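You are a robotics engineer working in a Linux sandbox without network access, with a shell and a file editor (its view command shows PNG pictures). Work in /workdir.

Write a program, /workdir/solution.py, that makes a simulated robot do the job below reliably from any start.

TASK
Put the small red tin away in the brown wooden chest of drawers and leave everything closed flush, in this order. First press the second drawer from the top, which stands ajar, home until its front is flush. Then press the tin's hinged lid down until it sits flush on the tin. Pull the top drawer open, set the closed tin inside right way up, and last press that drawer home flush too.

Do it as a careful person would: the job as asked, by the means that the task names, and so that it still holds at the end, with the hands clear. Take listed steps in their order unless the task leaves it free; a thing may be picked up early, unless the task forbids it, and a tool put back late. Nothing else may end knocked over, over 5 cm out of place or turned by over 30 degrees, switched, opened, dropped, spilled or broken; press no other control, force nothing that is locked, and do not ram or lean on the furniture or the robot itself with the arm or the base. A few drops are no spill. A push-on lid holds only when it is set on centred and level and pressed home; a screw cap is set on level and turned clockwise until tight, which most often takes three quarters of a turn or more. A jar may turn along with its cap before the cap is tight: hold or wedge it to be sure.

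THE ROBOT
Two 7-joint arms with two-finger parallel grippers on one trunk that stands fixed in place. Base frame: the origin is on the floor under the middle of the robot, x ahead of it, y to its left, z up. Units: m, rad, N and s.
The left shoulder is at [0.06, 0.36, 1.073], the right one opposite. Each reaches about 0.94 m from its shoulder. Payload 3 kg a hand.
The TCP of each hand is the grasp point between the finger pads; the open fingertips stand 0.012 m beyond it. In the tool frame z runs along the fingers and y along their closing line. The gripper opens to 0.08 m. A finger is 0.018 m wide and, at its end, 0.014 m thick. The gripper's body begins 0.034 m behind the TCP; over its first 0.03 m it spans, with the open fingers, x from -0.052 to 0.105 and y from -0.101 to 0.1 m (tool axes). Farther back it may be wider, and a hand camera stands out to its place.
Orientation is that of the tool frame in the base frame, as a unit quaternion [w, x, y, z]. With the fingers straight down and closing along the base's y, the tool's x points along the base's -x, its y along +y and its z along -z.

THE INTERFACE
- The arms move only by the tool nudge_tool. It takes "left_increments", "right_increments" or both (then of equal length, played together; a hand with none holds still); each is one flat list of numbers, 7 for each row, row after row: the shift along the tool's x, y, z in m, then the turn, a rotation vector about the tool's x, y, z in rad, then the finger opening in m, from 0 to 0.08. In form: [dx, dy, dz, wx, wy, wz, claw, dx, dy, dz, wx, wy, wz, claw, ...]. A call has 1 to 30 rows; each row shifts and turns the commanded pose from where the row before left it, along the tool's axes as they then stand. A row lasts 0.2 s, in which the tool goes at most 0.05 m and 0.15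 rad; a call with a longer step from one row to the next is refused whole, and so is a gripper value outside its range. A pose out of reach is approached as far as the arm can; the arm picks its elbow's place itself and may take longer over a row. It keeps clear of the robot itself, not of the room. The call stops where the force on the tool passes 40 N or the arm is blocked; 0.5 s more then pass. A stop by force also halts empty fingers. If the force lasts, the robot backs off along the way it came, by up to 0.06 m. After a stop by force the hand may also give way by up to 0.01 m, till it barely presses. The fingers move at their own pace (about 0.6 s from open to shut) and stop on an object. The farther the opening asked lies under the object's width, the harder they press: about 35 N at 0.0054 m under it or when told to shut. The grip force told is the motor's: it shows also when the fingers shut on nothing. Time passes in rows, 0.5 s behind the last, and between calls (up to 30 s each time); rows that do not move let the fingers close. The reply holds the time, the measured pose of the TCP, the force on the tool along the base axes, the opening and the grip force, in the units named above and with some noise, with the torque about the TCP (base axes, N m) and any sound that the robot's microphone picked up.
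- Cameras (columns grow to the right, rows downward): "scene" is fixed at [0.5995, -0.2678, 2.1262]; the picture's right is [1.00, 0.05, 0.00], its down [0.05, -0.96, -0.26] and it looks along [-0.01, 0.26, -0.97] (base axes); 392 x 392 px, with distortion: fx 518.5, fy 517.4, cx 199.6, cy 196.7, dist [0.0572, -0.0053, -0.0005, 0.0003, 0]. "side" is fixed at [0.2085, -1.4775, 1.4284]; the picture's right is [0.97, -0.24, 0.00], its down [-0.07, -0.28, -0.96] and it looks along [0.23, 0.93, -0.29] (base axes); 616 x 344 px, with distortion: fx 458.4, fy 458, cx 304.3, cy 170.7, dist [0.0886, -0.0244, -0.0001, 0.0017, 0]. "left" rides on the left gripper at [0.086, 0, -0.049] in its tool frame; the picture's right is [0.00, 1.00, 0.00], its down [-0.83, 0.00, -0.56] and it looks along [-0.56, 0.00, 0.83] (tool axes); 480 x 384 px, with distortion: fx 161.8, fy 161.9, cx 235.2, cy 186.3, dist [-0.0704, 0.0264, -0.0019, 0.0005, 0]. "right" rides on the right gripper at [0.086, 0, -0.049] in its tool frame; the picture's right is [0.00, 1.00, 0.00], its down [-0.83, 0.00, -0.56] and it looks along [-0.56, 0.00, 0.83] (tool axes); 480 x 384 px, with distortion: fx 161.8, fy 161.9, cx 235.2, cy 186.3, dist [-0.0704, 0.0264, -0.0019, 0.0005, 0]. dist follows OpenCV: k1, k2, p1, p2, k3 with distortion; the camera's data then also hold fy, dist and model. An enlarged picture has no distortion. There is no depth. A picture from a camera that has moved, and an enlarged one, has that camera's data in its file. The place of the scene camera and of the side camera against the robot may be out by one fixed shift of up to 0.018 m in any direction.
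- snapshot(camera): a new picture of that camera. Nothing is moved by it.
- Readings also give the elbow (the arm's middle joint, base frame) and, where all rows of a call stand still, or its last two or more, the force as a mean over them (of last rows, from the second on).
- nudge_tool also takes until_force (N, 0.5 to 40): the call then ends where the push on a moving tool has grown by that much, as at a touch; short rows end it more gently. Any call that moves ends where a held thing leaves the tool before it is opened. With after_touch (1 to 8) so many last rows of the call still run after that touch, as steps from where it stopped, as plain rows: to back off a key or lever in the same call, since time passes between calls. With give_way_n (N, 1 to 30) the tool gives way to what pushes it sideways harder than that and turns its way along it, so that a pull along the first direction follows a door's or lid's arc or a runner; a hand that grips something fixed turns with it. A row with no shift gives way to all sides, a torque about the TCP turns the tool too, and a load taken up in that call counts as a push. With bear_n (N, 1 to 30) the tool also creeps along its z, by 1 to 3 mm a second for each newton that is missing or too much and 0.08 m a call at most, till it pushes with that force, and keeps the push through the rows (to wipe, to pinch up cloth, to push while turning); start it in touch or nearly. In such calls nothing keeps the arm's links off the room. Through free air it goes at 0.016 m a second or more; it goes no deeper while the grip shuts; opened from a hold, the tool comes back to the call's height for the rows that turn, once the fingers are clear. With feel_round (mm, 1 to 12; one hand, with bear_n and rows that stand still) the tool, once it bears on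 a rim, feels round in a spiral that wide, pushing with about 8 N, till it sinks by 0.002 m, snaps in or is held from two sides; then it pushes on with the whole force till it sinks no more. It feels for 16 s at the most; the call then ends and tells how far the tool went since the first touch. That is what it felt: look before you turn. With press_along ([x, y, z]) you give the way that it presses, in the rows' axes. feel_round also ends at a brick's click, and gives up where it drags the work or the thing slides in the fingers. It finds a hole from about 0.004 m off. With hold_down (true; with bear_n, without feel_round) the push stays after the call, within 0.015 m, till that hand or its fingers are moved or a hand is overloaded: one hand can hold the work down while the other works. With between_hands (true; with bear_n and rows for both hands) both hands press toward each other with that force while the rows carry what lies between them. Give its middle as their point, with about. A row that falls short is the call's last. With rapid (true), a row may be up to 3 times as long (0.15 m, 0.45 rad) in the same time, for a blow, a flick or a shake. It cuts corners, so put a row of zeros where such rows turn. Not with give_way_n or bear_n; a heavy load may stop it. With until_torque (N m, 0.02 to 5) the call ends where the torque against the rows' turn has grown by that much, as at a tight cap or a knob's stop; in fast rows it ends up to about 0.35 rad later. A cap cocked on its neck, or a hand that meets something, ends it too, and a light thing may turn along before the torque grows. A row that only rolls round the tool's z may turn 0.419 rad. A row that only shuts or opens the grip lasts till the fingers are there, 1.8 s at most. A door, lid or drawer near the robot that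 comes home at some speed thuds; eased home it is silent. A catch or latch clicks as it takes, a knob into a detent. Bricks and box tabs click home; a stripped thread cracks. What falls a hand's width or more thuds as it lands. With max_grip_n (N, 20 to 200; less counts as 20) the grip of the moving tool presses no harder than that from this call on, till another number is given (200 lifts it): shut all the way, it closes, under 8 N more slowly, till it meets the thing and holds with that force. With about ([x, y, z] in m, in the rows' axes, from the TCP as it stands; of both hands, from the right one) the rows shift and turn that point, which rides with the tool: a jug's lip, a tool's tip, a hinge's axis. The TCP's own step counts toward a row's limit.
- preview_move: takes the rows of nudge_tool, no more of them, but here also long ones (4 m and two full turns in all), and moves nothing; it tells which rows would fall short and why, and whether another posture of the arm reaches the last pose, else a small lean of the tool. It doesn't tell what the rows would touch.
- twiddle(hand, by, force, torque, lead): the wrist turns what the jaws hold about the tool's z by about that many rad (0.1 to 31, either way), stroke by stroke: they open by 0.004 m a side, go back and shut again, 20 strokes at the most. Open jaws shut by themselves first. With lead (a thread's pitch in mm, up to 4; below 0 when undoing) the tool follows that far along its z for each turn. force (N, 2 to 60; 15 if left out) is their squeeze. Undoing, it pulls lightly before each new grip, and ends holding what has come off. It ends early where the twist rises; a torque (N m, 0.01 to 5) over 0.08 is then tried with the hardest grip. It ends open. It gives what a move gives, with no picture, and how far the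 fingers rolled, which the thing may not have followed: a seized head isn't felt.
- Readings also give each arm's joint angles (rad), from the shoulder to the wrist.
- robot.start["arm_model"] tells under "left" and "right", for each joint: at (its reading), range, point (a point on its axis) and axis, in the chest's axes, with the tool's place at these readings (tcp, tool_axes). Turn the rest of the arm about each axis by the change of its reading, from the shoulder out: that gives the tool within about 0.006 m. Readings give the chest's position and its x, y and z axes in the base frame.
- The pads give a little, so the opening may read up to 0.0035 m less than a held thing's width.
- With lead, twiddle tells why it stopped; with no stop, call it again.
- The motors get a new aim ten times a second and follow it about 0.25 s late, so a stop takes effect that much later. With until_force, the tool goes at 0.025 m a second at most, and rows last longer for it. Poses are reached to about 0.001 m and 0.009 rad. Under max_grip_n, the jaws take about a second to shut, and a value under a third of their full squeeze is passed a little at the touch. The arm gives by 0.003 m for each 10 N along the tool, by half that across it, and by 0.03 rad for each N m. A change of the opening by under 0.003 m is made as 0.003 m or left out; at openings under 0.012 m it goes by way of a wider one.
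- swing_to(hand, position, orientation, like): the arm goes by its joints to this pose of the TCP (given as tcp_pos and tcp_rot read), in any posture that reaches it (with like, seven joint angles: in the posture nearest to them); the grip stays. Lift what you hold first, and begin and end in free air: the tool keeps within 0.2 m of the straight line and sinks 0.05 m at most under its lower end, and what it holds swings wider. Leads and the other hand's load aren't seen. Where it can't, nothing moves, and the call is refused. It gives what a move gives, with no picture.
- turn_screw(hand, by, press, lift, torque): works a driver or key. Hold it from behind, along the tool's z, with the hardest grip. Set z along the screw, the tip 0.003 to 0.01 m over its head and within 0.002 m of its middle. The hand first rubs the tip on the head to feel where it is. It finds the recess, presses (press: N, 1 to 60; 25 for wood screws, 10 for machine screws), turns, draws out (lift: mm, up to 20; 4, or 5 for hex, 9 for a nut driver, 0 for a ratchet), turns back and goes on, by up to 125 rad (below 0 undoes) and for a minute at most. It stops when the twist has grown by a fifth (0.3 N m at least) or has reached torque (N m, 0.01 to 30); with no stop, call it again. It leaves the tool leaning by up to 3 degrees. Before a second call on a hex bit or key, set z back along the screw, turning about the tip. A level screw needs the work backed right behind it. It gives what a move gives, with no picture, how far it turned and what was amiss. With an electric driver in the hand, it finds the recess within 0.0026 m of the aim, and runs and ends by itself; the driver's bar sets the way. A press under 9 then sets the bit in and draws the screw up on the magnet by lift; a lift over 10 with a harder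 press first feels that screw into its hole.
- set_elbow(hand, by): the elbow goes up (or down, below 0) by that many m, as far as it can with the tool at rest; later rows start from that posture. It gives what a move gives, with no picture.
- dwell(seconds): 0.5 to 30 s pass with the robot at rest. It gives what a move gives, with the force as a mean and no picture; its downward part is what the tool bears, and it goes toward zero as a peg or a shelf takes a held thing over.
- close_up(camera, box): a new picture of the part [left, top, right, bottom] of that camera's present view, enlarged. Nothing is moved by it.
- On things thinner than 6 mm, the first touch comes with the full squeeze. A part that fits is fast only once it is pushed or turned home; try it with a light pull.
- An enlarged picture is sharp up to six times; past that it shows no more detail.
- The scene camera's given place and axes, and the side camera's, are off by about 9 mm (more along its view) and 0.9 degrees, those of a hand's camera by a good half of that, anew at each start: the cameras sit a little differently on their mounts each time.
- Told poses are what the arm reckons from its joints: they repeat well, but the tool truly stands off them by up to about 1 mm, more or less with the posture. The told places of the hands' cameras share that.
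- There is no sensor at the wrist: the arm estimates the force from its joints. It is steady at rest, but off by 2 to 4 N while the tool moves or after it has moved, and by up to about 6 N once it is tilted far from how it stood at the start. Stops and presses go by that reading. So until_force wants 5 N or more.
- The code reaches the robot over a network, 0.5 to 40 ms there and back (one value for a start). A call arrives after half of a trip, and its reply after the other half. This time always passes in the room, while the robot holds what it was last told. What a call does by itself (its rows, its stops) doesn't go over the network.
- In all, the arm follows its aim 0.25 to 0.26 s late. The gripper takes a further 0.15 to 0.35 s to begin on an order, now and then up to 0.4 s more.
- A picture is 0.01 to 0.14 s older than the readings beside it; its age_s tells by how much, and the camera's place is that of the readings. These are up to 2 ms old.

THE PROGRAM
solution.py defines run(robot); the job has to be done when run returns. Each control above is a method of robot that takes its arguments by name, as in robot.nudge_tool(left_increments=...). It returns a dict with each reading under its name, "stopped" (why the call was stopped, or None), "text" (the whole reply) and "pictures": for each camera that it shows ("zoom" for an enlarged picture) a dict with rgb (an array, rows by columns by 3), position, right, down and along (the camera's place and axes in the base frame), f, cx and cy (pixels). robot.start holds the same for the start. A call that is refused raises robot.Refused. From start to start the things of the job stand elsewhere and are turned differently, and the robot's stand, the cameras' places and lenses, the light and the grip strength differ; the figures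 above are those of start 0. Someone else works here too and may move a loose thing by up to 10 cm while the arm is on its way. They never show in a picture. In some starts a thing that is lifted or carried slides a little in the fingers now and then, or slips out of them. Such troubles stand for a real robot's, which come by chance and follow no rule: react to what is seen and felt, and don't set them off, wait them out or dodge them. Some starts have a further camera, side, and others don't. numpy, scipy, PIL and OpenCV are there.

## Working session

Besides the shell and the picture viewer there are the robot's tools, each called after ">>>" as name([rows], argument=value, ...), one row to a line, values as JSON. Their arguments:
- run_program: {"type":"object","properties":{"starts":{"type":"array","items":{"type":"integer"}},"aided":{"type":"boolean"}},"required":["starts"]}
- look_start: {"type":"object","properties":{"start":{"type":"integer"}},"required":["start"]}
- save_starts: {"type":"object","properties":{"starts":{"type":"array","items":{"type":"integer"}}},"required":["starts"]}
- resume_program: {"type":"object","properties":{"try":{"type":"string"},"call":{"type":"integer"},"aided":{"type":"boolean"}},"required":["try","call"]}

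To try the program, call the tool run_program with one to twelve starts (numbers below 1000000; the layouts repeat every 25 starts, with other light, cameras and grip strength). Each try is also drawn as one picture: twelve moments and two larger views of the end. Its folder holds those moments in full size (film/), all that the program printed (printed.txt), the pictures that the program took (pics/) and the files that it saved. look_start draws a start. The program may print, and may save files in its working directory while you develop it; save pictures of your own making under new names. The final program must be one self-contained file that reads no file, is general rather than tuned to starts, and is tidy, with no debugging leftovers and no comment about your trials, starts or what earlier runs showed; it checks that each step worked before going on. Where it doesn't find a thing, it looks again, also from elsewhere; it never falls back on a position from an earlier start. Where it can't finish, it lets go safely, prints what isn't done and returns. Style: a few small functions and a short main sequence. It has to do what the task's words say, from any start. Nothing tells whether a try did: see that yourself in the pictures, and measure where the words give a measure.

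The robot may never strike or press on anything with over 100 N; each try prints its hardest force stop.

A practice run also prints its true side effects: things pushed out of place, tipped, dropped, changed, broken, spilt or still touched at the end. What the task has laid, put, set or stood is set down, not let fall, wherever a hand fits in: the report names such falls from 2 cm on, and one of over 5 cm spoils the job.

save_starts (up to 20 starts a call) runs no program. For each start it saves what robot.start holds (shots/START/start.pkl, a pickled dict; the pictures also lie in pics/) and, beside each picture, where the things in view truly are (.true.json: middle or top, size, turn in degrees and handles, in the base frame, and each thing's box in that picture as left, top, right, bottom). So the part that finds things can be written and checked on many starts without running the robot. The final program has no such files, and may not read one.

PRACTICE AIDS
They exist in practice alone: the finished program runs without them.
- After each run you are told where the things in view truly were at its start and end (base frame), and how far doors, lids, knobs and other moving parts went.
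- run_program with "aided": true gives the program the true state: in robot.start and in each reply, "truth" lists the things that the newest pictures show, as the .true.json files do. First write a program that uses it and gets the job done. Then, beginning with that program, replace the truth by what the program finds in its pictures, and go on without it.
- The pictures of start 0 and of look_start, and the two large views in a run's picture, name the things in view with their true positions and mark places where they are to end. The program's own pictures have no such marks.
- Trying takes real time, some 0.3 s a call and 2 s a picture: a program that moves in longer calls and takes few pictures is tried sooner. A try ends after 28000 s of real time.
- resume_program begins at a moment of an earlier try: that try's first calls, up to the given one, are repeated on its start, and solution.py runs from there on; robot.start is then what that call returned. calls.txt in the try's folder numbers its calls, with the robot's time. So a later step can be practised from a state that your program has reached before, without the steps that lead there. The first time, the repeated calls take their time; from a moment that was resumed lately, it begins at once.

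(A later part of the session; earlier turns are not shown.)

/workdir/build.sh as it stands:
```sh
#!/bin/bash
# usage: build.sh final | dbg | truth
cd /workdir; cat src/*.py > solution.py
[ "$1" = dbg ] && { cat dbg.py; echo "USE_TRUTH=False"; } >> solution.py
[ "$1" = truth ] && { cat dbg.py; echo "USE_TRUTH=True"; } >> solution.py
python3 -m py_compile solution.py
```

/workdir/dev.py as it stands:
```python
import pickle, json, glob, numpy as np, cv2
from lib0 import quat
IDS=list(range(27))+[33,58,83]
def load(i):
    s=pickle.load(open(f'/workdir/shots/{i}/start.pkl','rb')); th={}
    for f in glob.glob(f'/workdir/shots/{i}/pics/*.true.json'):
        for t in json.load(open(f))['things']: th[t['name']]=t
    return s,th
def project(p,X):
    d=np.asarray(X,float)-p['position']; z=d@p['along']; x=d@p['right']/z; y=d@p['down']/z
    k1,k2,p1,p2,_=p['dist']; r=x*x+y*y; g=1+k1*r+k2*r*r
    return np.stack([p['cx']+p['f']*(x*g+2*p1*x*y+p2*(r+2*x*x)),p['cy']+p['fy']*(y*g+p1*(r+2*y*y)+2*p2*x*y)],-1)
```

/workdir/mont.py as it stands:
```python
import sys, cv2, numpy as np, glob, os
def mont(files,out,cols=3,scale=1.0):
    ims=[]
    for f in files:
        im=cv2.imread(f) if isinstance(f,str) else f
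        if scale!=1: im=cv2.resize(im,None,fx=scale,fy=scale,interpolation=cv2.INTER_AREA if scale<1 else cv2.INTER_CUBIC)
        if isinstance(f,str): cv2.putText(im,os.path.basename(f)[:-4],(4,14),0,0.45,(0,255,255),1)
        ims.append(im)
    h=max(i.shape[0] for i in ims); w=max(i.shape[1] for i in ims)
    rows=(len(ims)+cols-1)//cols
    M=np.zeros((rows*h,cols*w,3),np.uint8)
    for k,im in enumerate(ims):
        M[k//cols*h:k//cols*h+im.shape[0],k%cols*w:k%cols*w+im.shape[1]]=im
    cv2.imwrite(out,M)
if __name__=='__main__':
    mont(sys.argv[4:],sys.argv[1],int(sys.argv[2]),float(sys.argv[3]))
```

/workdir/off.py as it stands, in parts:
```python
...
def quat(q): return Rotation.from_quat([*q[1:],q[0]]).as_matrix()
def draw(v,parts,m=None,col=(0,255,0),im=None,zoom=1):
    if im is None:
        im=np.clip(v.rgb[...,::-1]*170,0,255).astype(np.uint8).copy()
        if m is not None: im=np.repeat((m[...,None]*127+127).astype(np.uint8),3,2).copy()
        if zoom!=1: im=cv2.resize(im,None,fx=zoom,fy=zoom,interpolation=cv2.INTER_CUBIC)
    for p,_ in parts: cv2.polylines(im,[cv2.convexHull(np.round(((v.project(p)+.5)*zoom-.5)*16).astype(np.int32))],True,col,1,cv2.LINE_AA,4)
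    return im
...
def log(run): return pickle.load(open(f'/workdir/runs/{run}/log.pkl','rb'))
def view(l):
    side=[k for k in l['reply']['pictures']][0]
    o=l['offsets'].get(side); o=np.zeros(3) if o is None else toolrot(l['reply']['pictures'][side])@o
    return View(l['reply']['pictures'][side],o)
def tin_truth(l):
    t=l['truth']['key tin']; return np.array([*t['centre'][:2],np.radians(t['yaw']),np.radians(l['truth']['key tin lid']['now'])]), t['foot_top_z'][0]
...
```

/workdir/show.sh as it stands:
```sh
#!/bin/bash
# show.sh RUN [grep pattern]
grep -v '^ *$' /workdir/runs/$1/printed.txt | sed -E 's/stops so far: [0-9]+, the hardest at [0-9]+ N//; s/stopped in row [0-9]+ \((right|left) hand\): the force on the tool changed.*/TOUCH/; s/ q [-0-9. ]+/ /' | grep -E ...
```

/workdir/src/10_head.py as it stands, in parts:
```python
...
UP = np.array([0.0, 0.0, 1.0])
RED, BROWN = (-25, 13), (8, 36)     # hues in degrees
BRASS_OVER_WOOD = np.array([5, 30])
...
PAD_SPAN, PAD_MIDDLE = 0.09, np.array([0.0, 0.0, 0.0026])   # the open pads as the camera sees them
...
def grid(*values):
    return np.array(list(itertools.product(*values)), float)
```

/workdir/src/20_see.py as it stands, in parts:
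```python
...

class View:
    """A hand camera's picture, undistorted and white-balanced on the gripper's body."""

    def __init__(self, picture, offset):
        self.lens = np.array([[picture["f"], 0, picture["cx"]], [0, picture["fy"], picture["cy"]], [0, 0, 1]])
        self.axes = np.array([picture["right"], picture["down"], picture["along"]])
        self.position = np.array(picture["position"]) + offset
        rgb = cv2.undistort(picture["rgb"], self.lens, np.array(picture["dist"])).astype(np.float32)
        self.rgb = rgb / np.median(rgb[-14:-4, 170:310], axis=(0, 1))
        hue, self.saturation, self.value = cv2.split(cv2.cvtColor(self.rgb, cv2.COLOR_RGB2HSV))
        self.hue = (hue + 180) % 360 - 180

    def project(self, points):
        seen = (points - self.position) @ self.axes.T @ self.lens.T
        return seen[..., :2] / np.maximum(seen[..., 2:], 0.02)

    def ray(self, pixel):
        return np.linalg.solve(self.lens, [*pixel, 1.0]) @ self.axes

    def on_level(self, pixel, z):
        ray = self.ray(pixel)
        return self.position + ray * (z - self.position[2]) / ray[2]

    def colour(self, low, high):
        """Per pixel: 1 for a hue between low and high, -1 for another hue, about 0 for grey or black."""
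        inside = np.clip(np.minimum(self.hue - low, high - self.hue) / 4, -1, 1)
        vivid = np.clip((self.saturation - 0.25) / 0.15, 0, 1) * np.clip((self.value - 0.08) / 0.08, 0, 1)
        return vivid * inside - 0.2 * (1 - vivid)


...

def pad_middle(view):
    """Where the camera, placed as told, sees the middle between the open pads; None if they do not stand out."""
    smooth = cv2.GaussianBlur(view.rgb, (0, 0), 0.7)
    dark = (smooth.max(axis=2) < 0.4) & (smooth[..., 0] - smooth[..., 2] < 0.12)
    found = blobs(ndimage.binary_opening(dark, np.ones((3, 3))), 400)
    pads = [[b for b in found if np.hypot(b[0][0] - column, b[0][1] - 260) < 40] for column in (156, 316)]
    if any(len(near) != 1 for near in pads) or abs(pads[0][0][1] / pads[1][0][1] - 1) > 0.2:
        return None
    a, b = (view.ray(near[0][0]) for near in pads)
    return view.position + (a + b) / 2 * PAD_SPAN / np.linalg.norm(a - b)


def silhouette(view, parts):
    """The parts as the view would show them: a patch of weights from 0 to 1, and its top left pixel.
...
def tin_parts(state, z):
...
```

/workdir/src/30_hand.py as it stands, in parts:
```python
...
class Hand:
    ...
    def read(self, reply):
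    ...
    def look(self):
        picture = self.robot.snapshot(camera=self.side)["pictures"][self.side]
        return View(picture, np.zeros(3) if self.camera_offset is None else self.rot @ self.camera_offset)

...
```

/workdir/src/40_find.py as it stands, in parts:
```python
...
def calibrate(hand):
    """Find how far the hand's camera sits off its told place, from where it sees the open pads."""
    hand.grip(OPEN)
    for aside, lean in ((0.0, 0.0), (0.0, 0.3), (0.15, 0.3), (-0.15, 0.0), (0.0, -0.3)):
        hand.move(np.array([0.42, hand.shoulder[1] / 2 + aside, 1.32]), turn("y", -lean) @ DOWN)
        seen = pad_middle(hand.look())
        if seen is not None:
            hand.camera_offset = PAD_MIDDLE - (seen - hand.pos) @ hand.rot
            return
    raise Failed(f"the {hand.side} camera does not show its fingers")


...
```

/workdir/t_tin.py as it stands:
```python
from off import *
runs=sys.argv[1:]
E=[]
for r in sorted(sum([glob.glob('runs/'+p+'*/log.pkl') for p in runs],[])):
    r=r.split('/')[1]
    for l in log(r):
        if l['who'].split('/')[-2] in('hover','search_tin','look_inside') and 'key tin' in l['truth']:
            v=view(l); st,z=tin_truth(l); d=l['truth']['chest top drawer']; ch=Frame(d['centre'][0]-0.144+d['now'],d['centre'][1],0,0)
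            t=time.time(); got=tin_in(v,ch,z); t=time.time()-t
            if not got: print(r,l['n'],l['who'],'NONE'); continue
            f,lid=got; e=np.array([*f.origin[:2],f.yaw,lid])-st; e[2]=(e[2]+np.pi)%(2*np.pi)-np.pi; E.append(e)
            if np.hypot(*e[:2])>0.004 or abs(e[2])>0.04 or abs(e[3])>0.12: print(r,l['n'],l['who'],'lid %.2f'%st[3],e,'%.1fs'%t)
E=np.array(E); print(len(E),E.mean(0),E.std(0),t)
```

>>> run_program(starts=[19,33,7,9], aided=true)

```text
start 19: the program ran to its end; ended at 188 s after 113 calls; force stops 0; side effects: none; picture: runs/013_start19/film.png
truly, at the start (base frame, m): chest second drawer middle [0.705, -0.06, 0.604], slid to 0.08 (shut 0.0, open 0.308); key tin lid middle [0.869, -0.186, 1.037], turned to 90.0 degrees (shut 0.0, open 100.0); chest top drawer middle [0.785, -0.06, 0.804], slid to 0.0 (shut 0.0, open 0.308); key tin middle [0.852, -0.213, 0.993], turned -32.0 degrees; motocross helmet middle [0.821, 0.446, 1.103], turned -128.0 degrees; letter middle [0.76, 0.08, 0.981], turned 12.0 degrees
truly, at the end (base frame, m): chest second drawer middle [0.785, -0.06, 0.604], slid to 0.0 (shut 0.0, open 0.308); key tin lid middle [0.783, -0.063, 0.782], turned to -0.0 degrees (shut 0.0, open 100.0); chest top drawer middle [0.785, -0.06, 0.804], slid to 0.0 (shut 0.0, open 0.308); key tin middle [0.783, -0.062, 0.767], turned 0.0 degrees
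truly, parts that move: chest second drawer slides from 0 (shut) to 308 (open) mm: 80 at the start, -0 to 80 on the way, 0 at the end; key tin lid turns from 0 (shut) to 100 (open) degrees: 90 at the start, -0 to 90 on the way, -0 at the end; chest top drawer slides from 0 (shut) to 308 (open) mm: 0 at the start, 0 to 253.4 on the way, 0 at the end; chest third drawer slides from 0 (shut) to 308 (open) mm: 0 at the start, 0 to 0 on the way, 0 at the end

start 33: the program ran to its end; ended at 202 s after 125 calls; force stops 1, the hardest at 40 N; side effects: none; picture: runs/013_start33/film.png
truly, at the start (base frame, m): chest second drawer middle [0.655, 0.24, 0.604], slid to 0.08 (shut 0.0, open 0.308); key tin lid middle [0.743, 0.04, 1.037], turned to 90.0 degrees (shut 0.0, open 100.0); chest top drawer middle [0.735, 0.24, 0.804], slid to 0.0 (shut 0.0, open 0.308); key tin middle [0.761, 0.066, 0.993], turned 145.0 degrees; door key middle [0.754, 0.055, 0.984], turned 145.0 degrees; door key middle [0.769, 0.076, 0.984], turned 145.0 degrees; letter middle [0.71, 0.38, 0.981], turned 12.0 degrees
truly, at the end (base frame, m): chest second drawer middle [0.735, 0.24, 0.604], slid to 0.0 (shut 0.0, open 0.308); key tin lid middle [0.737, 0.242, 0.782], turned to -0.0 degrees (shut 0.0, open 100.0); chest top drawer middle [0.735, 0.24, 0.804], slid to 0.0 (shut 0.0, open 0.308); key tin middle [0.737, 0.241, 0.767], turned 180.0 degrees
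truly, parts that move: chest second drawer slides from 0 (shut) to 308 (open) mm: 80 at the start, -0 to 80 on the way, 0 at the end; key tin lid turns from 0 (shut) to 100 (open) degrees: 90 at the start, -0 to 90 on the way, -0 at the end; chest top drawer slides from 0 (shut) to 308 (open) mm: 0 at the start, 0 to 257.1 on the way, 0 at the end; chest third drawer slides from 0 (shut) to 308 (open) mm: 0 at the start, 0 to 0 on the way, 0 at the end

start 7: the program ran to its end; ended at 175 s after 103 calls; force stops 1, the hardest at 40 N; side effects: none; picture: runs/013_start7/film.png
truly, at the start (base frame, m): chest second drawer middle [0.705, -0.11, 0.604], slid to 0.08 (shut 0.0, open 0.308); key tin lid middle [0.802, -0.272, 1.037], turned to 90.0 degrees (shut 0.0, open 100.0); chest top drawer middle [0.785, -0.11, 0.804], slid to 0.0 (shut 0.0, open 0.308); key tin middle [0.801, -0.304, 0.993], turned -2.0 degrees; letter middle [0.76, 0.03, 0.981], turned 12.0 degrees; motocross helmet middle [0.821, 0.396, 1.103], turned -128.0 degrees; door key middle [0.8, -0.317, 0.984], turned -2.0 degrees; door key middle [0.801, -0.291, 0.984], turned -2.0 degrees
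truly, at the end (base frame, m): chest second drawer middle [0.785, -0.11, 0.604], slid to 0.0 (shut 0.0, open 0.308); key tin lid middle [0.789, -0.112, 0.782], turned to -0.0 degrees (shut 0.0, open 100.0); chest top drawer middle [0.785, -0.11, 0.804], slid to 0.0 (shut 0.0, open 0.308); key tin middle [0.789, -0.111, 0.767], turned 0.0 degrees
truly, parts that move: chest second drawer slides from 0 (shut) to 308 (open) mm: 80 at the start, -0 to 80 on the way, 0 at the end; key tin lid turns from 0 (shut) to 100 (open) degrees: 90 at the start, -0 to 90 on the way, -0 at the end; chest top drawer slides from 0 (shut) to 308 (open) mm: 0 at the start, 0 to 259.8 on the way, 0 at the end; chest third drawer slides from 0 (shut) to 308 (open) mm: 0 at the start, 0 to 0 on the way, 0 at the end

start 9: the program ran to its end; ended at 95 s after 64 calls; force stops 0; side effects: none; picture: runs/013_start9/film.png
truly, at the start (base frame, m): chest second drawer middle [0.705, -0.06, 0.604], slid to 0.08 (shut 0.0, open 0.308); key tin lid middle [0.816, -0.243, 1.037], turned to 90.0 degrees (shut 0.0, open 100.0); chest top drawer middle [0.785, -0.06, 0.804], slid to 0.0 (shut 0.0, open 0.308); key tin middle [0.838, -0.22, 0.993], turned 137.0 degrees
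truly, at the end (base frame, m): chest second drawer middle [0.785, -0.06, 0.604], slid to 0.0 (shut 0.0, open 0.308); key tin lid middle [0.843, -0.214, 1.008], turned to -0.0 degrees (shut 0.0, open 100.0); chest top drawer middle [0.785, -0.06, 0.804], slid to 0.0 (shut 0.0, open 0.308); key tin middle [0.842, -0.215, 0.993], turned 135.0 degrees; payment card middle [0.56, -0.9, 0.901], turned -70.0 degrees
truly, parts that move: chest second drawer slides from 0 (shut) to 308 (open) mm: 80 at the start, -0 to 80 on the way, 0 at the end; key tin lid turns from 0 (shut) to 100 (open) degrees: 90 at the start, -0 to 90 on the way, -0 at the end; chest top drawer slides from 0 (shut) to 308 (open) mm: 0 at the start, 0 to 0 on the way, 0 at the end; chest third drawer slides from 0 (shut) to 308 (open) mm: 0 at the start, 0 to 0 on the way, 0 at the end
```

```bash
cd /workdir && ./show.sh 013_start19 'open_drawer' 130 | sed 's/open_drawer\///' | tail -9;  ./show.sh 013_start9 'FIT|Failed' 130; for s in 33 7; do ./show.sh 013_start$s '^#' 150 | grep -B3 'limit' ; done; python3 - <<'E'
from off import *
ims=[]
L=log('013_start9')
for l in [L[1]]+[l for l in L if l['who'].split('/')[-2]=='find_knob'][:2]:
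    v=view(l); k=np.array(l['truth']['chest top drawer']['handles'][1]); c=v.project(k)
    ims.append(draw(v,[]))
    yy,xx=np.mgrid[:384,:480]; d=np.hypot(xx-c[0],yy-c[1]); print(np.median(l['reply']['pictures']['right']['rgb'][-14:-4, 170:310],axis=(0,1)))
    for n,m in (('knob',d<9),('wood',(d>22)&(d<35))): print(n,np.percentile(v.hue[m],[10,50,90]),np.median(v.saturation[m]),np.median(v.value[m]))
mont(ims,'v/m.png',3,1)
E
```

```text
#55 t88.8 move r p [ 0.626 -0.504  0.83 ] F [0.9, -0.8, 0.7] o 0.0795 
#56 t90.5 grip r p [ 0.626 -0.505  0.83 ] F [3.6, -1.6, 1.3] o 0.0126 
#57 t97.1 open_drawer r p [ 0.397 -0.505  0.83 ] F [27.7, 0.2, 0.7] o 0.0126 
#58 t98.2 open_drawer r p [ 0.372 -0.505  0.83 ] F [25.1, 1.0, 0.6] o 0.0126 
#59 t100.4 grip r p [ 0.372 -0.506  0.83 ] F [-0.4, 0.7, 0.6] o 0.0795 
#60 t101.2 move r p [ 0.348 -0.508  0.83 ] F [1.0, 0.0, 1.4] o 0.0795 
#61 t101.9 move r p [ 0.357 -0.507  0.83 ] F [-0.4, -0.9, 0.8] o 0.0795 
#62 t103.7 touch_front/feel r p [ 0.372 -0.507  0.83 ] F [-0.3, -1.9, 1.7] o 0.0795 TOUCH
#63 t104.6 move r p [ 0.333 -0.508  0.83 ] F [-0.2, -0.4, 0.7] o 0.0795 
FIT find_chest [ 0.645 -0.09   0.005  0.079] Q0.68 err [ 0.004 -0.03   0.005 -0.001]
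FIT search_tin/tin_in [ 0.846 -0.222  2.409  1.603] Q0.87 err [ 0.008 -0.002  0.018  0.033]
FIT close_tin/hover/tin_in [ 0.839 -0.223  2.381  1.552] Q0.90 err [ 0.001 -0.003 -0.01  -0.019]
FIT close_tin/hover/tin_in [ 0.846 -0.217  2.353  0.077] Q0.97 err [ 0.003 -0.002 -0.003 -0.059]
FIT close_tin/hover/tin_in [ 0.845 -0.217  2.357 -0.221] Q0.92 err [ 0.003 -0.002  0.001 -0.221]
FIT knob None err None
FIT knob None err None
FIT knob None err None
FIT knob None err None
    raise Failed("the top drawer's knob was not found")
<run_path>.Failed: the top drawer's knob was not found
[146. 135. 116.]
knob [30.033 32.788 40.724] 0.9443939 0.3106383
wood [24.844 30.33  38.801] 0.6603905 0.44680852
[174. 165. 153.]
knob [70.454 71.682 73.567] 0.89696956 0.88235295
wood [-128.443 -124.295   61.794] 0.46480328 1.0909091
[162. 154. 142.]
knob [68.332 70.056 72.645] 0.9999998 0.75
wood [-124.872 -121.242   53.541] 0.3065539 1.25
```

View /workdir/v/m.png

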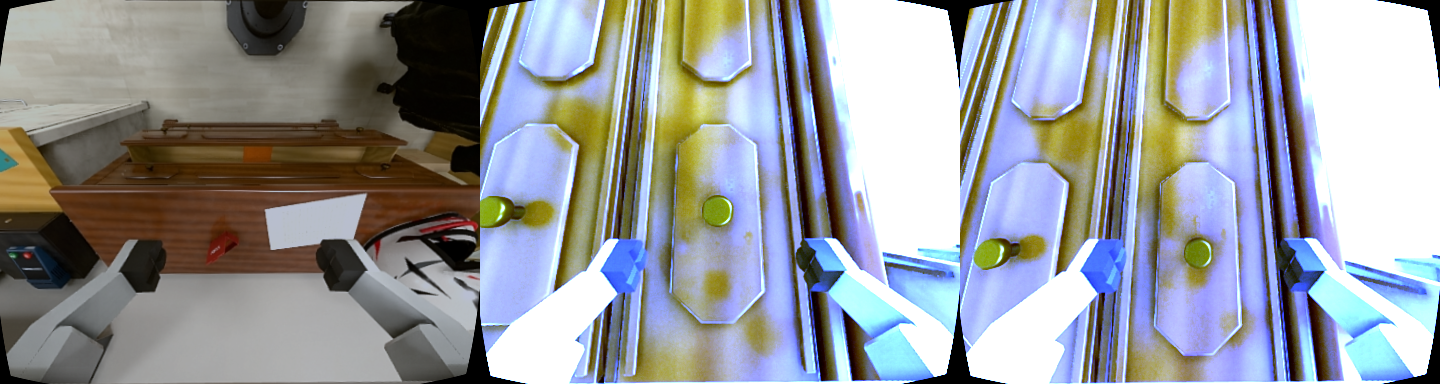

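```bash
cd /workdir && for s in 33 7; do grep -v '^ *$' runs/013_start$s/printed.txt | grep -B2 'passed its' | sed -E 's/ q [-0-9. ]+/ /' | cut -c1-120; done; python3 - <<'E'
from off import *
from dev import load,IDS
np.set_printoptions(precision=2)
F=[]
for i in IDS:
    s,_=load(i); p=s['pictures']['right']; F.append((p['f'],p['cx'],p['cy'],*p['dist'][:2],*p['rgb'].shape[:2]))
F=np.array(F); print(F.min(0),F.max(0),np.sort(F[:,0]).round())
def white(rgb):
    low=rgb[rgb.shape[0]*2//3:].reshape(-1,3).astype(np.float32); top,least=low.max(1),low.min(1)
    g=low[(least>0.7*top)&(top<250)&(top>40)]
    g=g[g.sum(1)>=np.median(g.sum(1))]
    return np.median(g,0),len(g)
for r in ('013_start9','013_start7','013_start19','011_start3'):
    print(r)
    for l in log(r)[::2]:
        rgb=l['reply']['pictures']['right']['rgb']; b=np.median(rgb[-14:-4,170:310],axis=(0,1)); w,n=white(rgb)
        print('  ',l['who'].split('/')[-2][:10].ljust(10),int(b[1]),(b/b[1])[::2],'|',int(w[1]),(w/w[1])[::2],n)
E
```

```text
#52 t79.2 close_tin/press_lid r p [0.768 0.079 1.026] F [-0.3, -1.2, 13.9] o 0.0 TIN ((0.765, 0.072, 0.993), 143.0, 0, 2
#53 t80.3 close_tin/press_lid r p [0.768 0.079 1.026] F [-0.5, -1.4, 16.1] o 0.0 TIN ((0.765, 0.072, 0.993), 143.0, 0, 2
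#54 t81.4 close_tin/press_lid r p [0.768 0.079 1.028] F [-0.7, 0.0, 5.7] o 0.0051 heard: click stops so far: 1, the hard
#23 t36.7 press_drawer/slide r p [ 0.623 -0.151  0.66 ] F [-26.5, -0.5, 7.3] o 0.0 
#24 t37.9 press_drawer/slide r p [ 0.625 -0.151  0.66 ] F [-24.7, -1.7, 7.8] o 0.0 
#25 t38.9 press_drawer/slide r p [ 0.626 -0.151  0.659] F [-4.3, 0.9, 3.7] o 0.0075 stops so far: 1, the hardest at 40 N
[161.8  235.2  186.3   -0.07   0.03 384.   480.  ] [161.8  235.2  186.3   -0.07   0.03 384.   480.  ] [162. 162. 162. 162. 162. 162. 162. 162. 162. 162. 162. 162. 162. 162. 162. 162. 162. 162. 162. 162. 162. 162. 162. 162. 162. 162. 162. 162. 162. 162.]
013_start9
   calibrate  130 [1.08 0.85] | 217 [1.04 0.91] 27228
   find_chest 142 [1.06 0.86] | 201 [1.02 0.91] 24251
   hover      114 [1.14 0.89] | 203 [1.03 0.91] 22719
   hover      113 [1.18 0.88] | 195 [1.04 0.91] 21797
   find_knob  154 [1.05 0.92] | 201 [1.   0.94] 10479
   find_knob  147 [1.05 0.92] | 200 [1.   0.94] 10949
013_start7
   calibrate  222 [1.04 0.92] | 225 [1.04 0.92] 24315
   find_chest 228 [1.04 0.93] | 230 [1.04 0.92] 24410
   hover      182 [1.07 0.91] | 202 [1.05 0.91] 28567
   hover      173 [1.06 0.91] | 194 [1.06 0.91] 28242
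   hover      174 [1.07 0.91] | 197 [1.06 0.91] 28059
013_start19
   calibrate  183 [1.02 0.97] | 197 [1.03 0.97] 28489
   find_chest 216 [1.01 0.97] | 209 [1.02 0.97] 26689
   hover      154 [1.05 0.95] | 198 [1.04 0.95] 25495
   hover      146 [1.06 0.95] | 193 [1.04 0.94] 25355
   hover      139 [1.06 0.95] | 186 [1.04 0.95] 25263
   put_away   165 [1.02 0.98] | 169 [1.02 0.98] 15315
011_start3
   calibrate  171 [1.03 0.94] | 176 [1.02 0.94] 27848
   find_chest 168 [1.02 0.95] | 169 [1.02 0.95] 25529
   hover      107 [1.07 0.9 ] | 140 [1.04 0.93] 26414
   hover      126 [1.06 0.91] | 154 [1.04 0.93] 25856
   hover      124 [1.05 0.91] | 149 [1.03 0.93] 25897
   put_away   146 [1.02 0.95] | 144 [1.02 0.94] 17325
```

```bash
cd /workdir && python3 - <<'E'
def sub(f,a,b):
    s=open(f).read(); assert s.count(a)==1,(f,a,s.count(a)); open(f,'w').write(s.replace(a,b))
sub('src/20_see.py','''class View:
    """A hand camera's picture, undistorted and white-balanced on the gripper's body."""
''','''def white_of(rgb):
    """The colour of the brighter greys in the lower third of a hand camera's picture, where its gripper is."""
    pixels = rgb[2 * len(rgb) // 3:].reshape(-1, 3).astype(np.float32)
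    greys = pixels[(pixels.min(axis=1) > 0.65 * pixels.max(axis=1)) & (pixels.max(axis=1) < 252)]
    if len(greys) < 100:
        return np.float32(200)
    return np.median(greys[greys.sum(axis=1) >= np.median(greys.sum(axis=1))], axis=0)


class View:
    """A hand camera's picture, undistorted and white-balanced."""
''')
sub('src/20_see.py','''        rgb = cv2.undistort(picture["rgb"], self.lens, np.array(picture["dist"])).astype(np.float32)
        self.rgb = rgb / np.median(rgb[-14:-4, 170:310], axis=(0, 1))
''','''        self.rgb = cv2.undistort(picture["rgb"], self.lens, np.array(picture["dist"])) / white_of(picture["rgb"])
''')
E
cat > t_hue.py <<'E'
from off import *
np.set_printoptions(precision=0)
def full(v,parts):
    p,(l,t)=silhouette(v,parts); m=np.zeros(v.hue.shape,bool); m[t:t+p.shape[0],l:l+p.shape[1]]=p>0.5; return m
for r in sorted(sum([glob.glob('runs/'+p+'*/log.pkl') for p in sys.argv[1:]],[])):
    r=r.split('/')[1]; L=log(r); out=r[4:].ljust(9)
    for kind in ('hover','put_away','find_knob'):
        ls=[l for l in L if l['who'].split('/')[-2]==kind][:1]
        for l in ls:
            v=view(l)
            if kind=='find_knob':
                c=v.project(np.array(l['truth']['chest top drawer']['handles'][1])); yy,xx=np.mgrid[:384,:480]; d=np.hypot(xx-c[0],yy-c[1]); a,b=d<9,(d>22)&(d<40)
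            else:
                st,z=tin_truth(l); m=full(v,tin_parts(st,z)); a=ndimage.binary_erosion(m,iterations=3); b=ndimage.binary_dilation(m,iterations=14)&~ndimage.binary_dilation(m,iterations=4)
            ok=v.saturation>0.4
            out+=' | %s %s %s'%(kind[:5],np.percentile(v.hue[a&ok],[10,50,80]),np.percentile(v.hue[b&ok],[5,50,95]))
    print(out)
E
python3 t_hue.py 006_start0 008_start1 011 013
```

```text
start0    | hover [5. 7. 9.] [21. 23. 25.] | find_ [39. 40. 41.] [29. 31. 32.]
start1    | hover [ 5.  7. 11.] [21. 25. 29.] | find_ [40. 41. 41.] [27. 31. 32.]
start19   | hover [4. 6. 8.] [21. 23. 25.] | find_ [40. 40. 41.] [25. 29. 31.]
start19   | hover [4. 6. 8.] [21. 23. 25.] | find_ [40. 40. 41.] [26. 30. 32.]
start2    | hover [3. 6. 7.] [18. 21. 24.] | put_a [2. 3. 4.] [35. 37. 39.] | find_ [39. 40. 41.] [26. 29. 31.]
start3    | hover [ 5.  9. 11.] [24. 26. 28.] | put_a [6. 7. 8.] [37. 39. 41.] | find_ [39. 40. 41.] [29. 31. 32.]
start5    | hover [3. 6. 8.] [21. 23. 26.] | put_a [4. 5. 5.] [36. 38. 42.] | find_ [38. 39. 40.] [27. 29. 31.]
start6    | hover [ 5. 10. 12.] [21. 25. 28.] | put_a [6. 7. 8.] [38. 39. 41.] | find_ [39. 40. 41.] [28. 30. 33.]
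start8    | hover [1. 3. 5.] [18. 21. 23.] | put_a [1. 2. 3.] [36. 37. 39.] | find_ [39. 40. 41.] [26. 29. 31.]
start19   | hover [4. 6. 8.] [21. 23. 25.] | put_a [4. 5. 6.] [36. 38. 39.] | find_ [40. 40. 41.] [25. 30. 31.]
start33   | hover [4. 6. 8.] [20. 23. 25.] | put_a [4. 5. 6.] [36. 38. 40.] | find_ [38. 40. 41.] [28. 30. 32.]
start7    | hover [5. 7. 9.] [21. 23. 25.] | put_a [4. 5. 6.] [35. 37. 39.] | find_ [40. 41. 41.] [27. 30. 32.]
start9    | hover [ 6.  9. 11.] [22. 23. 27.] | find_ [39. 40. 40.] [25. 29. 31.]
```

```bash
cd /workdir && python3 - <<'E'
def sub(f,a,b):
    s=open(f).read(); assert s.count(a)==1,(f,a,s.count(a)); open(f,'w').write(s.replace(a,b))
sub('src/10_head.py',"RED, BROWN = (-25, 13), (8, 36)","RED, BROWN = (-25, 15), (8, 36)")
sub('src/20_see.py','''def pad_middle(view):''','''def pad_middle(view, pads):''')
sub('src/20_see.py','''    pads = [[b for b in found if np.hypot(b[0][0] - column, b[0][1] - 260) < 40] for column in (156, 316)]
    if any(len(near) != 1 for near in pads) or abs(pads[0][0][1] / pads[1][0][1] - 1) > 0.2:
        return None
    a, b = (view.ray(near[0][0]) for near in pads)
''','''    found = [[blob for blob in found if np.linalg.norm(blob[0] - pixel) < 45] for pixel in view.project(pads)]
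    if any(len(near) != 1 for near in found) or abs(found[0][0][1] / found[1][0][1] - 1) > 0.2:
        return None
    a, b = (view.ray(near[0][0]) for near in found)
''')
sub('src/40_find.py',"seen = pad_middle(hand.look())","seen = pad_middle(hand.look(), hand.pos + grid((0,), (-PAD_SPAN / 2, PAD_SPAN / 2), (0,)) @ hand.rot.T)")
E
python3 - <<'E'
from off import *
from dev import load,IDS
np.set_printoptions(precision=1)
O=[]
for i in IDS:
    s,th=load(i); p=s['pictures']['right']; v=View(p,0); R=quat(s['right_tcp_rot']); pos=np.array(s['right_tcp_pos'])
    pads=pos+grid((0,), (-PAD_SPAN / 2, PAD_SPAN / 2), (0,)) @ R.T
    m=pad_middle(v,pads)
    if m is None: print(i,None); continue
    o=PAD_MIDDLE-(m-pos)@R; O.append(o*1000)
print(v.project(pads)); O=np.array(O); print(O.mean(0),O.std(0),O.min(0),O.max(0))
E
python3 t_tin.py 011_start[23568] 013 | tail -12; ./build.sh dbg
```

```text
[[150.9 264.6]
 [315.8 264.4]]
[-0.4 -1.   0.3] [4.5 3.5 5.3] [-13.8  -6.9  -9.5] [7.  7.  9.7]
011_start2 32 search_tin/look lid 1.57 [-0.001 -0.001 -0.047 -0.013] 0.9s
011_start3 32 search_tin/look lid 1.57 [0.004 0.    0.03  0.008] 0.9s
011_start5 32 search_tin/look lid 1.57 [ 0.003 -0.002 -0.042  0.015] 1.2s
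011_start6 32 search_tin/look lid 1.57 [ 0.004 -0.001 -0.024  0.061] 1.0s
011_start6 41 close_tin/hover/look lid 0.11 [-0.002 -0.004 -0.009 -0.052] 0.9s
011_start8 33 search_tin/look lid 1.57 [-0.004 -0.002 -0.028 -0.016] 0.8s
013_start9 32 search_tin/look lid 1.57 [ 0.007 -0.003  0.003  0.01 ] 0.9s
51 [ 0.001 -0.001 -0.005  0.003] [0.002 0.001 0.012 0.022] 1.0785174369812012
```

>>> run_program(starts=[9,10,11,12,13,14,15,16,17,18], aided=true)

```text
start 9: the program ran to its end; ended at 194 s after 121 calls; force stops 0; side effects: none; picture: runs/014_start9/film.png
truly, at the start (base frame, m): chest second drawer middle [0.705, -0.06, 0.604], slid to 0.08 (shut 0.0, open 0.308); key tin lid middle [0.816, -0.243, 1.037], turned to 90.0 degrees (shut 0.0, open 100.0); chest top drawer middle [0.785, -0.06, 0.804], slid to 0.0 (shut 0.0, open 0.308); key tin middle [0.838, -0.22, 0.993], turned 137.0 degrees
truly, at the end (base frame, m): chest second drawer middle [0.785, -0.06, 0.604], slid to 0.0 (shut 0.0, open 0.308); key tin lid middle [0.785, -0.061, 0.782], turned to -0.0 degrees (shut 0.0, open 100.0); chest top drawer middle [0.785, -0.06, 0.804], slid to 0.0 (shut 0.0, open 0.308); key tin middle [0.785, -0.062, 0.767], turned -180.0 degrees
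truly, parts that move: chest second drawer slides from 0 (shut) to 308 (open) mm: 80 at the start, -0 to 80 on the way, 0 at the end; key tin lid turns from 0 (shut) to 100 (open) degrees: 90 at the start, -0 to 90 on the way, -0 at the end; chest top drawer slides from 0 (shut) to 308 (open) mm: 0 at the start, 0 to 256.2 on the way, 0 at the end; chest third drawer slides from 0 (shut) to 308 (open) mm: 0 at the start, 0 to 0 on the way, 0 at the end

start 10: the program ran to its end; ended at 180 s after 110 calls; force stops 0; side effects: none; picture: runs/014_start10/film.png
truly, at the start (base frame, m): chest second drawer middle [0.705, -0.16, 0.604], slid to 0.08 (shut 0.0, open 0.308); key tin lid middle [0.782, -0.36, 1.037], turned to 90.0 degrees (shut 0.0, open 100.0); chest top drawer middle [0.785, -0.16, 0.804], slid to 0.0 (shut 0.0, open 0.308); key tin middle [0.754, -0.376, 0.993], turned -61.0 degrees; door key middle [0.742, -0.382, 0.984], turned -61.0 degrees; door key middle [0.765, -0.369, 0.984], turned -61.0 degrees; motocross helmet middle [0.821, 0.346, 1.103], turned -128.0 degrees
truly, at the end (base frame, m): chest second drawer middle [0.785, -0.16, 0.604], slid to 0.0 (shut 0.0, open 0.308); key tin lid middle [0.785, -0.161, 0.782], turned to -0.0 degrees (shut 0.0, open 100.0); chest top drawer middle [0.785, -0.16, 0.804], slid to 0.0 (shut 0.0, open 0.308); key tin middle [0.785, -0.16, 0.767], turned 0.0 degrees
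truly, parts that move: chest second drawer slides from 0 (shut) to 308 (open) mm: 80 at the start, -0 to 80 on the way, 0 at the end; key tin lid turns from 0 (shut) to 100 (open) degrees: 90 at the start, -0 to 90 on the way, -0 at the end; chest top drawer slides from 0 (shut) to 308 (open) mm: 0 at the start, 0 to 254.8 on the way, 0 at the end; chest third drawer slides from 0 (shut) to 308 (open) mm: 0 at the start, 0 to 0 on the way, 0 at the end

start 11: the program ran to its end; ended at 176 s after 108 calls; force stops 0; side effects: none; picture: runs/014_start11/film.png
truly, at the start (base frame, m): chest second drawer middle [0.705, -0.16, 0.604], slid to 0.08 (shut 0.0, open 0.308); key tin lid middle [0.774, -0.38, 1.037], turned to 90.0 degrees (shut 0.0, open 100.0); chest top drawer middle [0.785, -0.16, 0.804], slid to 0.0 (shut 0.0, open 0.308); key tin middle [0.783, -0.349, 0.993], turned 163.0 degrees; door key middle [0.787, -0.337, 0.984], turned 163.0 degrees; door key middle [0.78, -0.362, 0.984], turned 163.0 degrees; letter middle [0.76, -0.02, 0.981], turned 12.0 degrees; motocross helmet middle [0.821, 0.346, 1.103], turned -128.0 degrees
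truly, at the end (base frame, m): chest second drawer middle [0.785, -0.16, 0.604], slid to 0.0 (shut 0.0, open 0.308); key tin lid middle [0.785, -0.149, 0.782], turned to -0.0 degrees (shut 0.0, open 100.0); chest top drawer middle [0.785, -0.16, 0.804], slid to 0.0 (shut 0.0, open 0.308); key tin middle [0.785, -0.15, 0.767], turned 179.0 degrees
truly, parts that move: chest second drawer slides from 0 (shut) to 308 (open) mm: 80 at the start, -0 to 80 on the way, 0 at the end; key tin lid turns from 0 (shut) to 100 (open) degrees: 90 at the start, -0 to 90 on the way, -0 at the end; chest top drawer slides from 0 (shut) to 308 (open) mm: 0 at the start, 0 to 256.9 on the way, 0 at the end; chest third drawer slides from 0 (shut) to 308 (open) mm: 0 at the start, 0 to 0 on the way, 0 at the end

start 12: the program ran to its end; ended at 182 s after 107 calls; force stops 0; side effects: none; picture: runs/014_start12/film.png
truly, at the start (base frame, m): chest second drawer middle [0.755, -0.16, 0.604], slid to 0.08 (shut 0.0, open 0.308); key tin lid middle [0.798, -0.38, 1.037], turned to 90.0 degrees (shut 0.0, open 100.0); chest top drawer middle [0.835, -0.16, 0.804], slid to 0.0 (shut 0.0, open 0.308); key tin middle [0.782, -0.352, 0.993], turned -150.0 degrees; door key middle [0.776, -0.341, 0.984], turned -150.0 degrees; door key middle [0.789, -0.363, 0.984], turned -150.0 degrees
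truly, at the end (base frame, m): chest second drawer middle [0.835, -0.16, 0.604], slid to 0.0 (shut 0.0, open 0.308); key tin lid middle [0.834, -0.16, 0.782], turned to -0.0 degrees (shut 0.0, open 100.0); chest top drawer middle [0.835, -0.16, 0.804], slid to 0.0 (shut 0.0, open 0.308); key tin middle [0.834, -0.161, 0.767], turned 180.0 degrees
truly, parts that move: chest second drawer slides from 0 (shut) to 308 (open) mm: 80 at the start, -0 to 80 on the way, 0 at the end; key tin lid turns from 0 (shut) to 100 (open) degrees: 90 at the start, -0 to 90 on the way, -0 at the end; chest top drawer slides from 0 (shut) to 308 (open) mm: 0 at the start, 0 to 254.2 on the way, 0 at the end; chest third drawer slides from 0 (shut) to 308 (open) mm: 0 at the start, 0 to 0 on the way, 0 at the end

start 13: the program ran to its end; ended at 168 s after 103 calls; force stops 0; side effects: none; picture: runs/014_start13/film.png
truly, at the start (base frame, m): chest second drawer middle [0.705, -0.16, 0.604], slid to 0.08 (shut 0.0, open 0.308); key tin lid middle [0.746, -0.38, 1.037], turned to 90.0 degrees (shut 0.0, open 100.0); chest top drawer middle [0.785, -0.16, 0.804], slid to 0.0 (shut 0.0, open 0.308); key tin middle [0.724, -0.357, 0.993], turned -137.0 degrees; door key middle [0.716, -0.347, 0.984], turned -137.0 degrees; door key middle [0.733, -0.366, 0.984], turned -137.0 degrees; motocross helmet middle [0.821, 0.346, 1.103], turned -128.0 degrees; letter middle [0.76, -0.02, 0.981], turned 12.0 degrees
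truly, at the end (base frame, m): chest second drawer middle [0.785, -0.16, 0.604], slid to 0.0 (shut 0.0, open 0.308); key tin lid middle [0.784, -0.161, 0.782], turned to -0.0 degrees (shut 0.0, open 100.0); chest top drawer middle [0.785, -0.16, 0.804], slid to 0.0 (shut 0.0, open 0.308); key tin middle [0.784, -0.162, 0.767], turned -180.0 degrees
truly, parts that move: chest second drawer slides from 0 (shut) to 308 (open) mm: 80 at the start, -0 to 80 on the way, 0 at the end; key tin lid turns from 0 (shut) to 100 (open) degrees: 90 at the start, -0 to 90 on the way, -0 at the end; chest top drawer slides from 0 (shut) to 308 (open) mm: 0 at the start, 0 to 252.3 on the way, 0 at the end; chest third drawer slides from 0 (shut) to 308 (open) mm: 0 at the start, 0 to 0 on the way, 0 at the end

start 14: the program ran to its end; ended at 176 s after 108 calls; force stops 0; side effects: none; picture: runs/014_start14/film.png
truly, at the start (base frame, m): chest second drawer middle [0.705, -0.11, 0.604], slid to 0.08 (shut 0.0, open 0.308); key tin lid middle [0.837, -0.308, 1.037], turned to 90.0 degrees (shut 0.0, open 100.0); chest top drawer middle [0.785, -0.11, 0.804], slid to 0.0 (shut 0.0, open 0.308); key tin middle [0.805, -0.303, 0.993], turned -98.0 degrees; motocross helmet middle [0.821, 0.396, 1.103], turned -128.0 degrees; letter middle [0.76, 0.03, 0.981], turned 12.0 degrees; door key middle [0.792, -0.301, 0.984], turned -98.0 degrees
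truly, at the end (base frame, m): chest second drawer middle [0.785, -0.11, 0.604], slid to 0.0 (shut 0.0, open 0.308); key tin lid middle [0.792, -0.111, 0.782], turned to -0.0 degrees (shut 0.0, open 100.0); chest top drawer middle [0.785, -0.11, 0.804], slid to 0.0 (shut 0.0, open 0.308); key tin middle [0.792, -0.112, 0.767], turned 180.0 degrees
truly, parts that move: chest second drawer slides from 0 (shut) to 308 (open) mm: 80 at the start, -0 to 80 on the way, 0 at the end; key tin lid turns from 0 (shut) to 100 (open) degrees: 90 at the start, -0 to 90 on the way, -0 at the end; chest top drawer slides from 0 (shut) to 308 (open) mm: 0 at the start, 0 to 258 on the way, 0 at the end; chest third drawer slides from 0 (shut) to 308 (open) mm: 0 at the start, 0 to 0 on the way, 0 at the end

start 15: the program ran to its end; ended at 199 s after 123 calls; force stops 0; side effects: none; picture: runs/014_start15/film.png
truly, at the start (base frame, m): chest second drawer middle [0.755, -0.06, 0.604], slid to 0.08 (shut 0.0, open 0.308); key tin lid middle [0.857, -0.18, 1.037], turned to 90.0 degrees (shut 0.0, open 100.0); chest top drawer middle [0.835, -0.06, 0.804], slid to 0.0 (shut 0.0, open 0.308); key tin middle [0.847, -0.21, 0.993], turned -19.0 degrees; door key middle [0.842, -0.222, 0.984], turned -19.0 degrees; door key middle [0.851, -0.198, 0.984], turned -19.0 degrees; letter middle [0.81, 0.08, 0.981], turned 12.0 degrees; motocross helmet middle [0.871, 0.446, 1.103], turned -128.0 degrees
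truly, at the end (base frame, m): chest second drawer middle [0.835, -0.06, 0.604], slid to 0.0 (shut 0.0, open 0.308); key tin lid middle [0.838, -0.06, 0.782], turned to -0.0 degrees (shut 0.0, open 100.0); chest top drawer middle [0.835, -0.06, 0.804], slid to 0.0 (shut 0.0, open 0.308); key tin middle [0.838, -0.058, 0.767], turned 0.0 degrees
truly, parts that move: chest second drawer slides from 0 (shut) to 308 (open) mm: 80 at the start, -0 to 80 on the way, 0 at the end; key tin lid turns from 0 (shut) to 100 (open) degrees: 90 at the start, -0 to 90 on the way, -0 at the end; chest top drawer slides from 0 (shut) to 308 (open) mm: 0 at the start, 0 to 259.3 on the way, 0 at the end; chest third drawer slides from 0 (shut) to 308 (open) mm: 0 at the start, 0 to 0 on the way, 0 at the end

start 16: the program ran to its end; ended at 178 s after 105 calls; force stops 0; side effects: none; picture: runs/014_start16/film.png
truly, at the start (base frame, m): chest second drawer middle [0.705, -0.11, 0.604], slid to 0.08 (shut 0.0, open 0.308); key tin lid middle [0.769, -0.217, 1.037], turned to 90.0 degrees (shut 0.0, open 100.0); chest top drawer middle [0.785, -0.11, 0.804], slid to 0.0 (shut 0.0, open 0.308); key tin middle [0.799, -0.207, 0.993], turned 108.0 degrees; motocross helmet middle [0.821, 0.396, 1.103], turned -128.0 degrees; door key middle [0.812, -0.204, 0.984], turned 108.0 degrees; letter middle [0.76, 0.03, 0.981], turned 12.0 degrees
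truly, at the end (base frame, m): chest second drawer middle [0.785, -0.11, 0.604], slid to 0.0 (shut 0.0, open 0.308); key tin lid middle [0.787, -0.11, 0.782], turned to -0.0 degrees (shut 0.0, open 100.0); chest top drawer middle [0.785, -0.11, 0.804], slid to 0.0 (shut 0.0, open 0.308); key tin middle [0.787, -0.111, 0.767], turned -180.0 degrees
truly, parts that move: chest second drawer slides from 0 (shut) to 308 (open) mm: 80 at the start, -0 to 80 on the way, 0 at the end; key tin lid turns from 0 (shut) to 100 (open) degrees: 90 at the start, -0 to 90 on the way, -0 at the end; chest top drawer slides from 0 (shut) to 308 (open) mm: 0 at the start, 0 to 257.4 on the way, 0 at the end; chest third drawer slides from 0 (shut) to 308 (open) mm: 0 at the start, 0 to 0 on the way, 0 at the end

start 17: the program ran to its end; ended at 196 s after 124 calls; force stops 0; side effects: none; picture: runs/014_start17/film.png
truly, at the start (base frame, m): chest second drawer middle [0.755, -0.11, 0.604], slid to 0.08 (shut 0.0, open 0.308); key tin lid middle [0.819, -0.308, 1.037], turned to 90.0 degrees (shut 0.0, open 100.0); chest top drawer middle [0.835, -0.11, 0.804], slid to 0.0 (shut 0.0, open 0.308); key tin middle [0.849, -0.319, 0.993], turned 70.0 degrees; motocross helmet middle [0.871, 0.396, 1.103], turned -128.0 degrees; letter middle [0.81, 0.03, 0.981], turned 12.0 degrees; door key middle [0.837, -0.315, 0.984], turned 70.0 degrees; door key middle [0.861, -0.324, 0.984], turned 70.0 degrees
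truly, at the end (base frame, m): chest second drawer middle [0.835, -0.11, 0.604], slid to 0.0 (shut 0.0, open 0.308); key tin lid middle [0.838, -0.11, 0.782], turned to -0.0 degrees (shut 0.0, open 100.0); chest top drawer middle [0.835, -0.11, 0.804], slid to 0.0 (shut 0.0, open 0.308); key tin middle [0.838, -0.109, 0.767], turned 0.0 degrees
truly, parts that move: chest second drawer slides from 0 (shut) to 308 (open) mm: 80 at the start, -0 to 80 on the way, 0 at the end; key tin lid turns from 0 (shut) to 100 (open) degrees: 90 at the start, -0 to 90 on the way, -0 at the end; chest top drawer slides from 0 (shut) to 308 (open) mm: 0 at the start, 0 to 262.5 on the way, 0 at the end; chest third drawer slides from 0 (shut) to 308 (open) mm: 0 at the start, 0 to 0 on the way, 0 at the end

start 18: the program ran to its end; ended at 200 s after 119 calls; force stops 0; side effects: none; picture: runs/014_start18/film.png
truly, at the start (base frame, m): chest second drawer middle [0.705, -0.11, 0.604], slid to 0.08 (shut 0.0, open 0.308); key tin lid middle [0.789, -0.292, 1.037], turned to 90.0 degrees (shut 0.0, open 100.0); chest top drawer middle [0.785, -0.11, 0.804], slid to 0.0 (shut 0.0, open 0.308); key tin middle [0.816, -0.275, 0.993], turned 121.0 degrees; motocross helmet middle [0.821, 0.396, 1.103], turned -128.0 degrees; letter middle [0.76, 0.03, 0.981], turned 12.0 degrees; door key middle [0.805, -0.282, 0.984], turned 121.0 degrees
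truly, at the end (base frame, m): chest second drawer middle [0.785, -0.11, 0.604], slid to 0.0 (shut 0.0, open 0.308); key tin lid middle [0.789, -0.111, 0.782], turned to -0.0 degrees (shut 0.0, open 100.0); chest top drawer middle [0.785, -0.11, 0.804], slid to 0.0 (shut 0.0, open 0.308); key tin middle [0.789, -0.112, 0.767], turned -180.0 degrees
truly, parts that move: chest second drawer slides from 0 (shut) to 308 (open) mm: 80 at the start, -0 to 80 on the way, 0 at the end; key tin lid turns from 0 (shut) to 100 (open) degrees: 90 at the start, -0 to 90 on the way, -0 at the end; chest top drawer slides from 0 (shut) to 308 (open) mm: 0 at the start, 0 to 261.7 on the way, 0 at the end; chest third drawer slides from 0 (shut) to 308 (open) mm: 0 at the start, 0 to 0 on the way, 0 at the end
```

```bash
cd /workdir && cat > summ.py <<'E'
import sys,re,glob,numpy as np
for d in sorted(sum([glob.glob('runs/'+p+'*') for p in sys.argv[1:]],[])):
    L=[l for l in open(d+'/printed.txt') if l.strip()]; R=[]
    for l in L:
        m=re.match(r'#(\d+) t(\S+) (\S+) (\w) p \[(.*?)\] F \[(.*?)\] o (\S+)',l)
        if m: R.append((int(m[1]),m[3],np.array(m[5].split(),float),np.array(m[6].split(','),float),float(m[7]),l))
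    f=lambda w,z:max([abs(r[3][0]) for r in R if r[1].endswith(w) and abs(r[2][2]-z)<0.02 and 'limit' not in r[5]][1:-2] or [0])
    lid=max([r[3][2] for r in R if r[1].endswith('press_lid')] or [0])
    ev=[]; last=None
    for r in R:
        m=re.search(r'TIN \(\((.*?)\), (\S+), (\S+), (\S+)\)',r[5])
        if m:
            p=np.array(m[1].split(','),float)
            if last is not None and np.linalg.norm(p-last)>0.015 and not re.search('set_down|draw_nearer|press_drawer|take_tin$|carry',r[1]): ev.append('MOVED#%d %s'%(r[0],(p-last).round(3)))
            if float(m[3])>3: ev.append('tilt#%d %s'%(r[0],m[3]))
            last=p
        if 'held' in r[5]: ev.append('held#%d'%r[0])
        if 'limit' in r[5]: ev.append('40N#%d %s'%(r[0],r[1].split('/')[-1]))
        if 'out of reach' in r[5]: ev.append('reach#%d %s'%(r[0],r[1].split('/')[-2:]))
    sd=[r[2][2] for r in R if r[1].endswith('set_down/feel')]
    print(d[5:],'d2 %.0f pull %.0f d1 %.0f lid %.0f'%(f('slide',0.66),max([r[3][0] for r in R if r[1]=='open_drawer'] or [0]),f('slide',0.83),lid),'clicks',sum('click' in l for l in L),'looks',sum('hover' in l and 'FIT' in l for l in L),'z',sd,*ev,*[l.strip()[:100] for l in L if 'Failed:' in l or 'Error' in l or 'Not done' in l])
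E
python3 summ.py 011 013 014
```

```text
011_start19 d2 23 pull 0 d1 24 lid 0 clicks 1 looks 3 z [] held#57 held#66 held#74 held#84 <run_path>.Failed: the top drawer does not come open
011_start2 d2 24 pull 0 d1 17 lid 6 clicks 1 looks 5 z [np.float64(0.769)]
011_start3 d2 19 pull 0 d1 18 lid 13 clicks 1 looks 5 z [np.float64(0.77)]
011_start5 d2 24 pull 0 d1 19 lid 10 clicks 1 looks 5 z [np.float64(0.771)]
011_start6 d2 10 pull 0 d1 20 lid 18 clicks 1 looks 5 z [np.float64(0.77)]
011_start8 d2 27 pull 0 d1 14 lid 14 clicks 1 looks 5 z [np.float64(0.77)]
013_start19 d2 24 pull 28 d1 26 lid 0 clicks 1 looks 5 z [np.float64(0.771)]
013_start33 d2 21 pull 25 d1 27 lid 16 clicks 1 looks 5 z [np.float64(0.769)] 40N#54 press_lid
013_start7 d2 26 pull 17 d1 20 lid 0 clicks 1 looks 4 z [np.float64(0.77)] 40N#25 slide
013_start9 d2 17 pull 0 d1 0 lid 13 clicks 1 looks 3 z [] <run_path>.Failed: the top drawer's knob was not found
014_start10 d2 11 pull 23 d1 25 lid 13 clicks 1 looks 4 z [np.float64(0.77)]
014_start11 d2 13 pull 20 d1 23 lid 8 clicks 1 looks 4 z [np.float64(0.78)] tilt#76 5 tilt#77 5 tilt#78 5 tilt#79 5 tilt#80 4
014_start12 d2 25 pull 25 d1 26 lid 7 clicks 1 looks 4 z [np.float64(0.77)]
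014_start13 d2 19 pull 23 d1 23 lid 0 clicks 1 looks 4 z [np.float64(0.77)]
014_start14 d2 29 pull 26 d1 32 lid 10 clicks 1 looks 4 z [np.float64(0.769)]
014_start15 d2 23 pull 17 d1 24 lid 8 clicks 1 looks 5 z [np.float64(0.769)]
014_start16 d2 27 pull 12 d1 17 lid 0 clicks 1 looks 4 z [np.float64(0.77)]
014_start17 d2 15 pull 17 d1 15 lid 17 clicks 1 looks 5 z [np.float64(0.771)]
014_start18 d2 11 pull 20 d1 18 lid 10 clicks 1 looks 5 z [np.float64(0.77)]
014_start9 d2 16 pull 18 d1 15 lid 13 clicks 1 looks 5 z [np.float64(0.769)]
```

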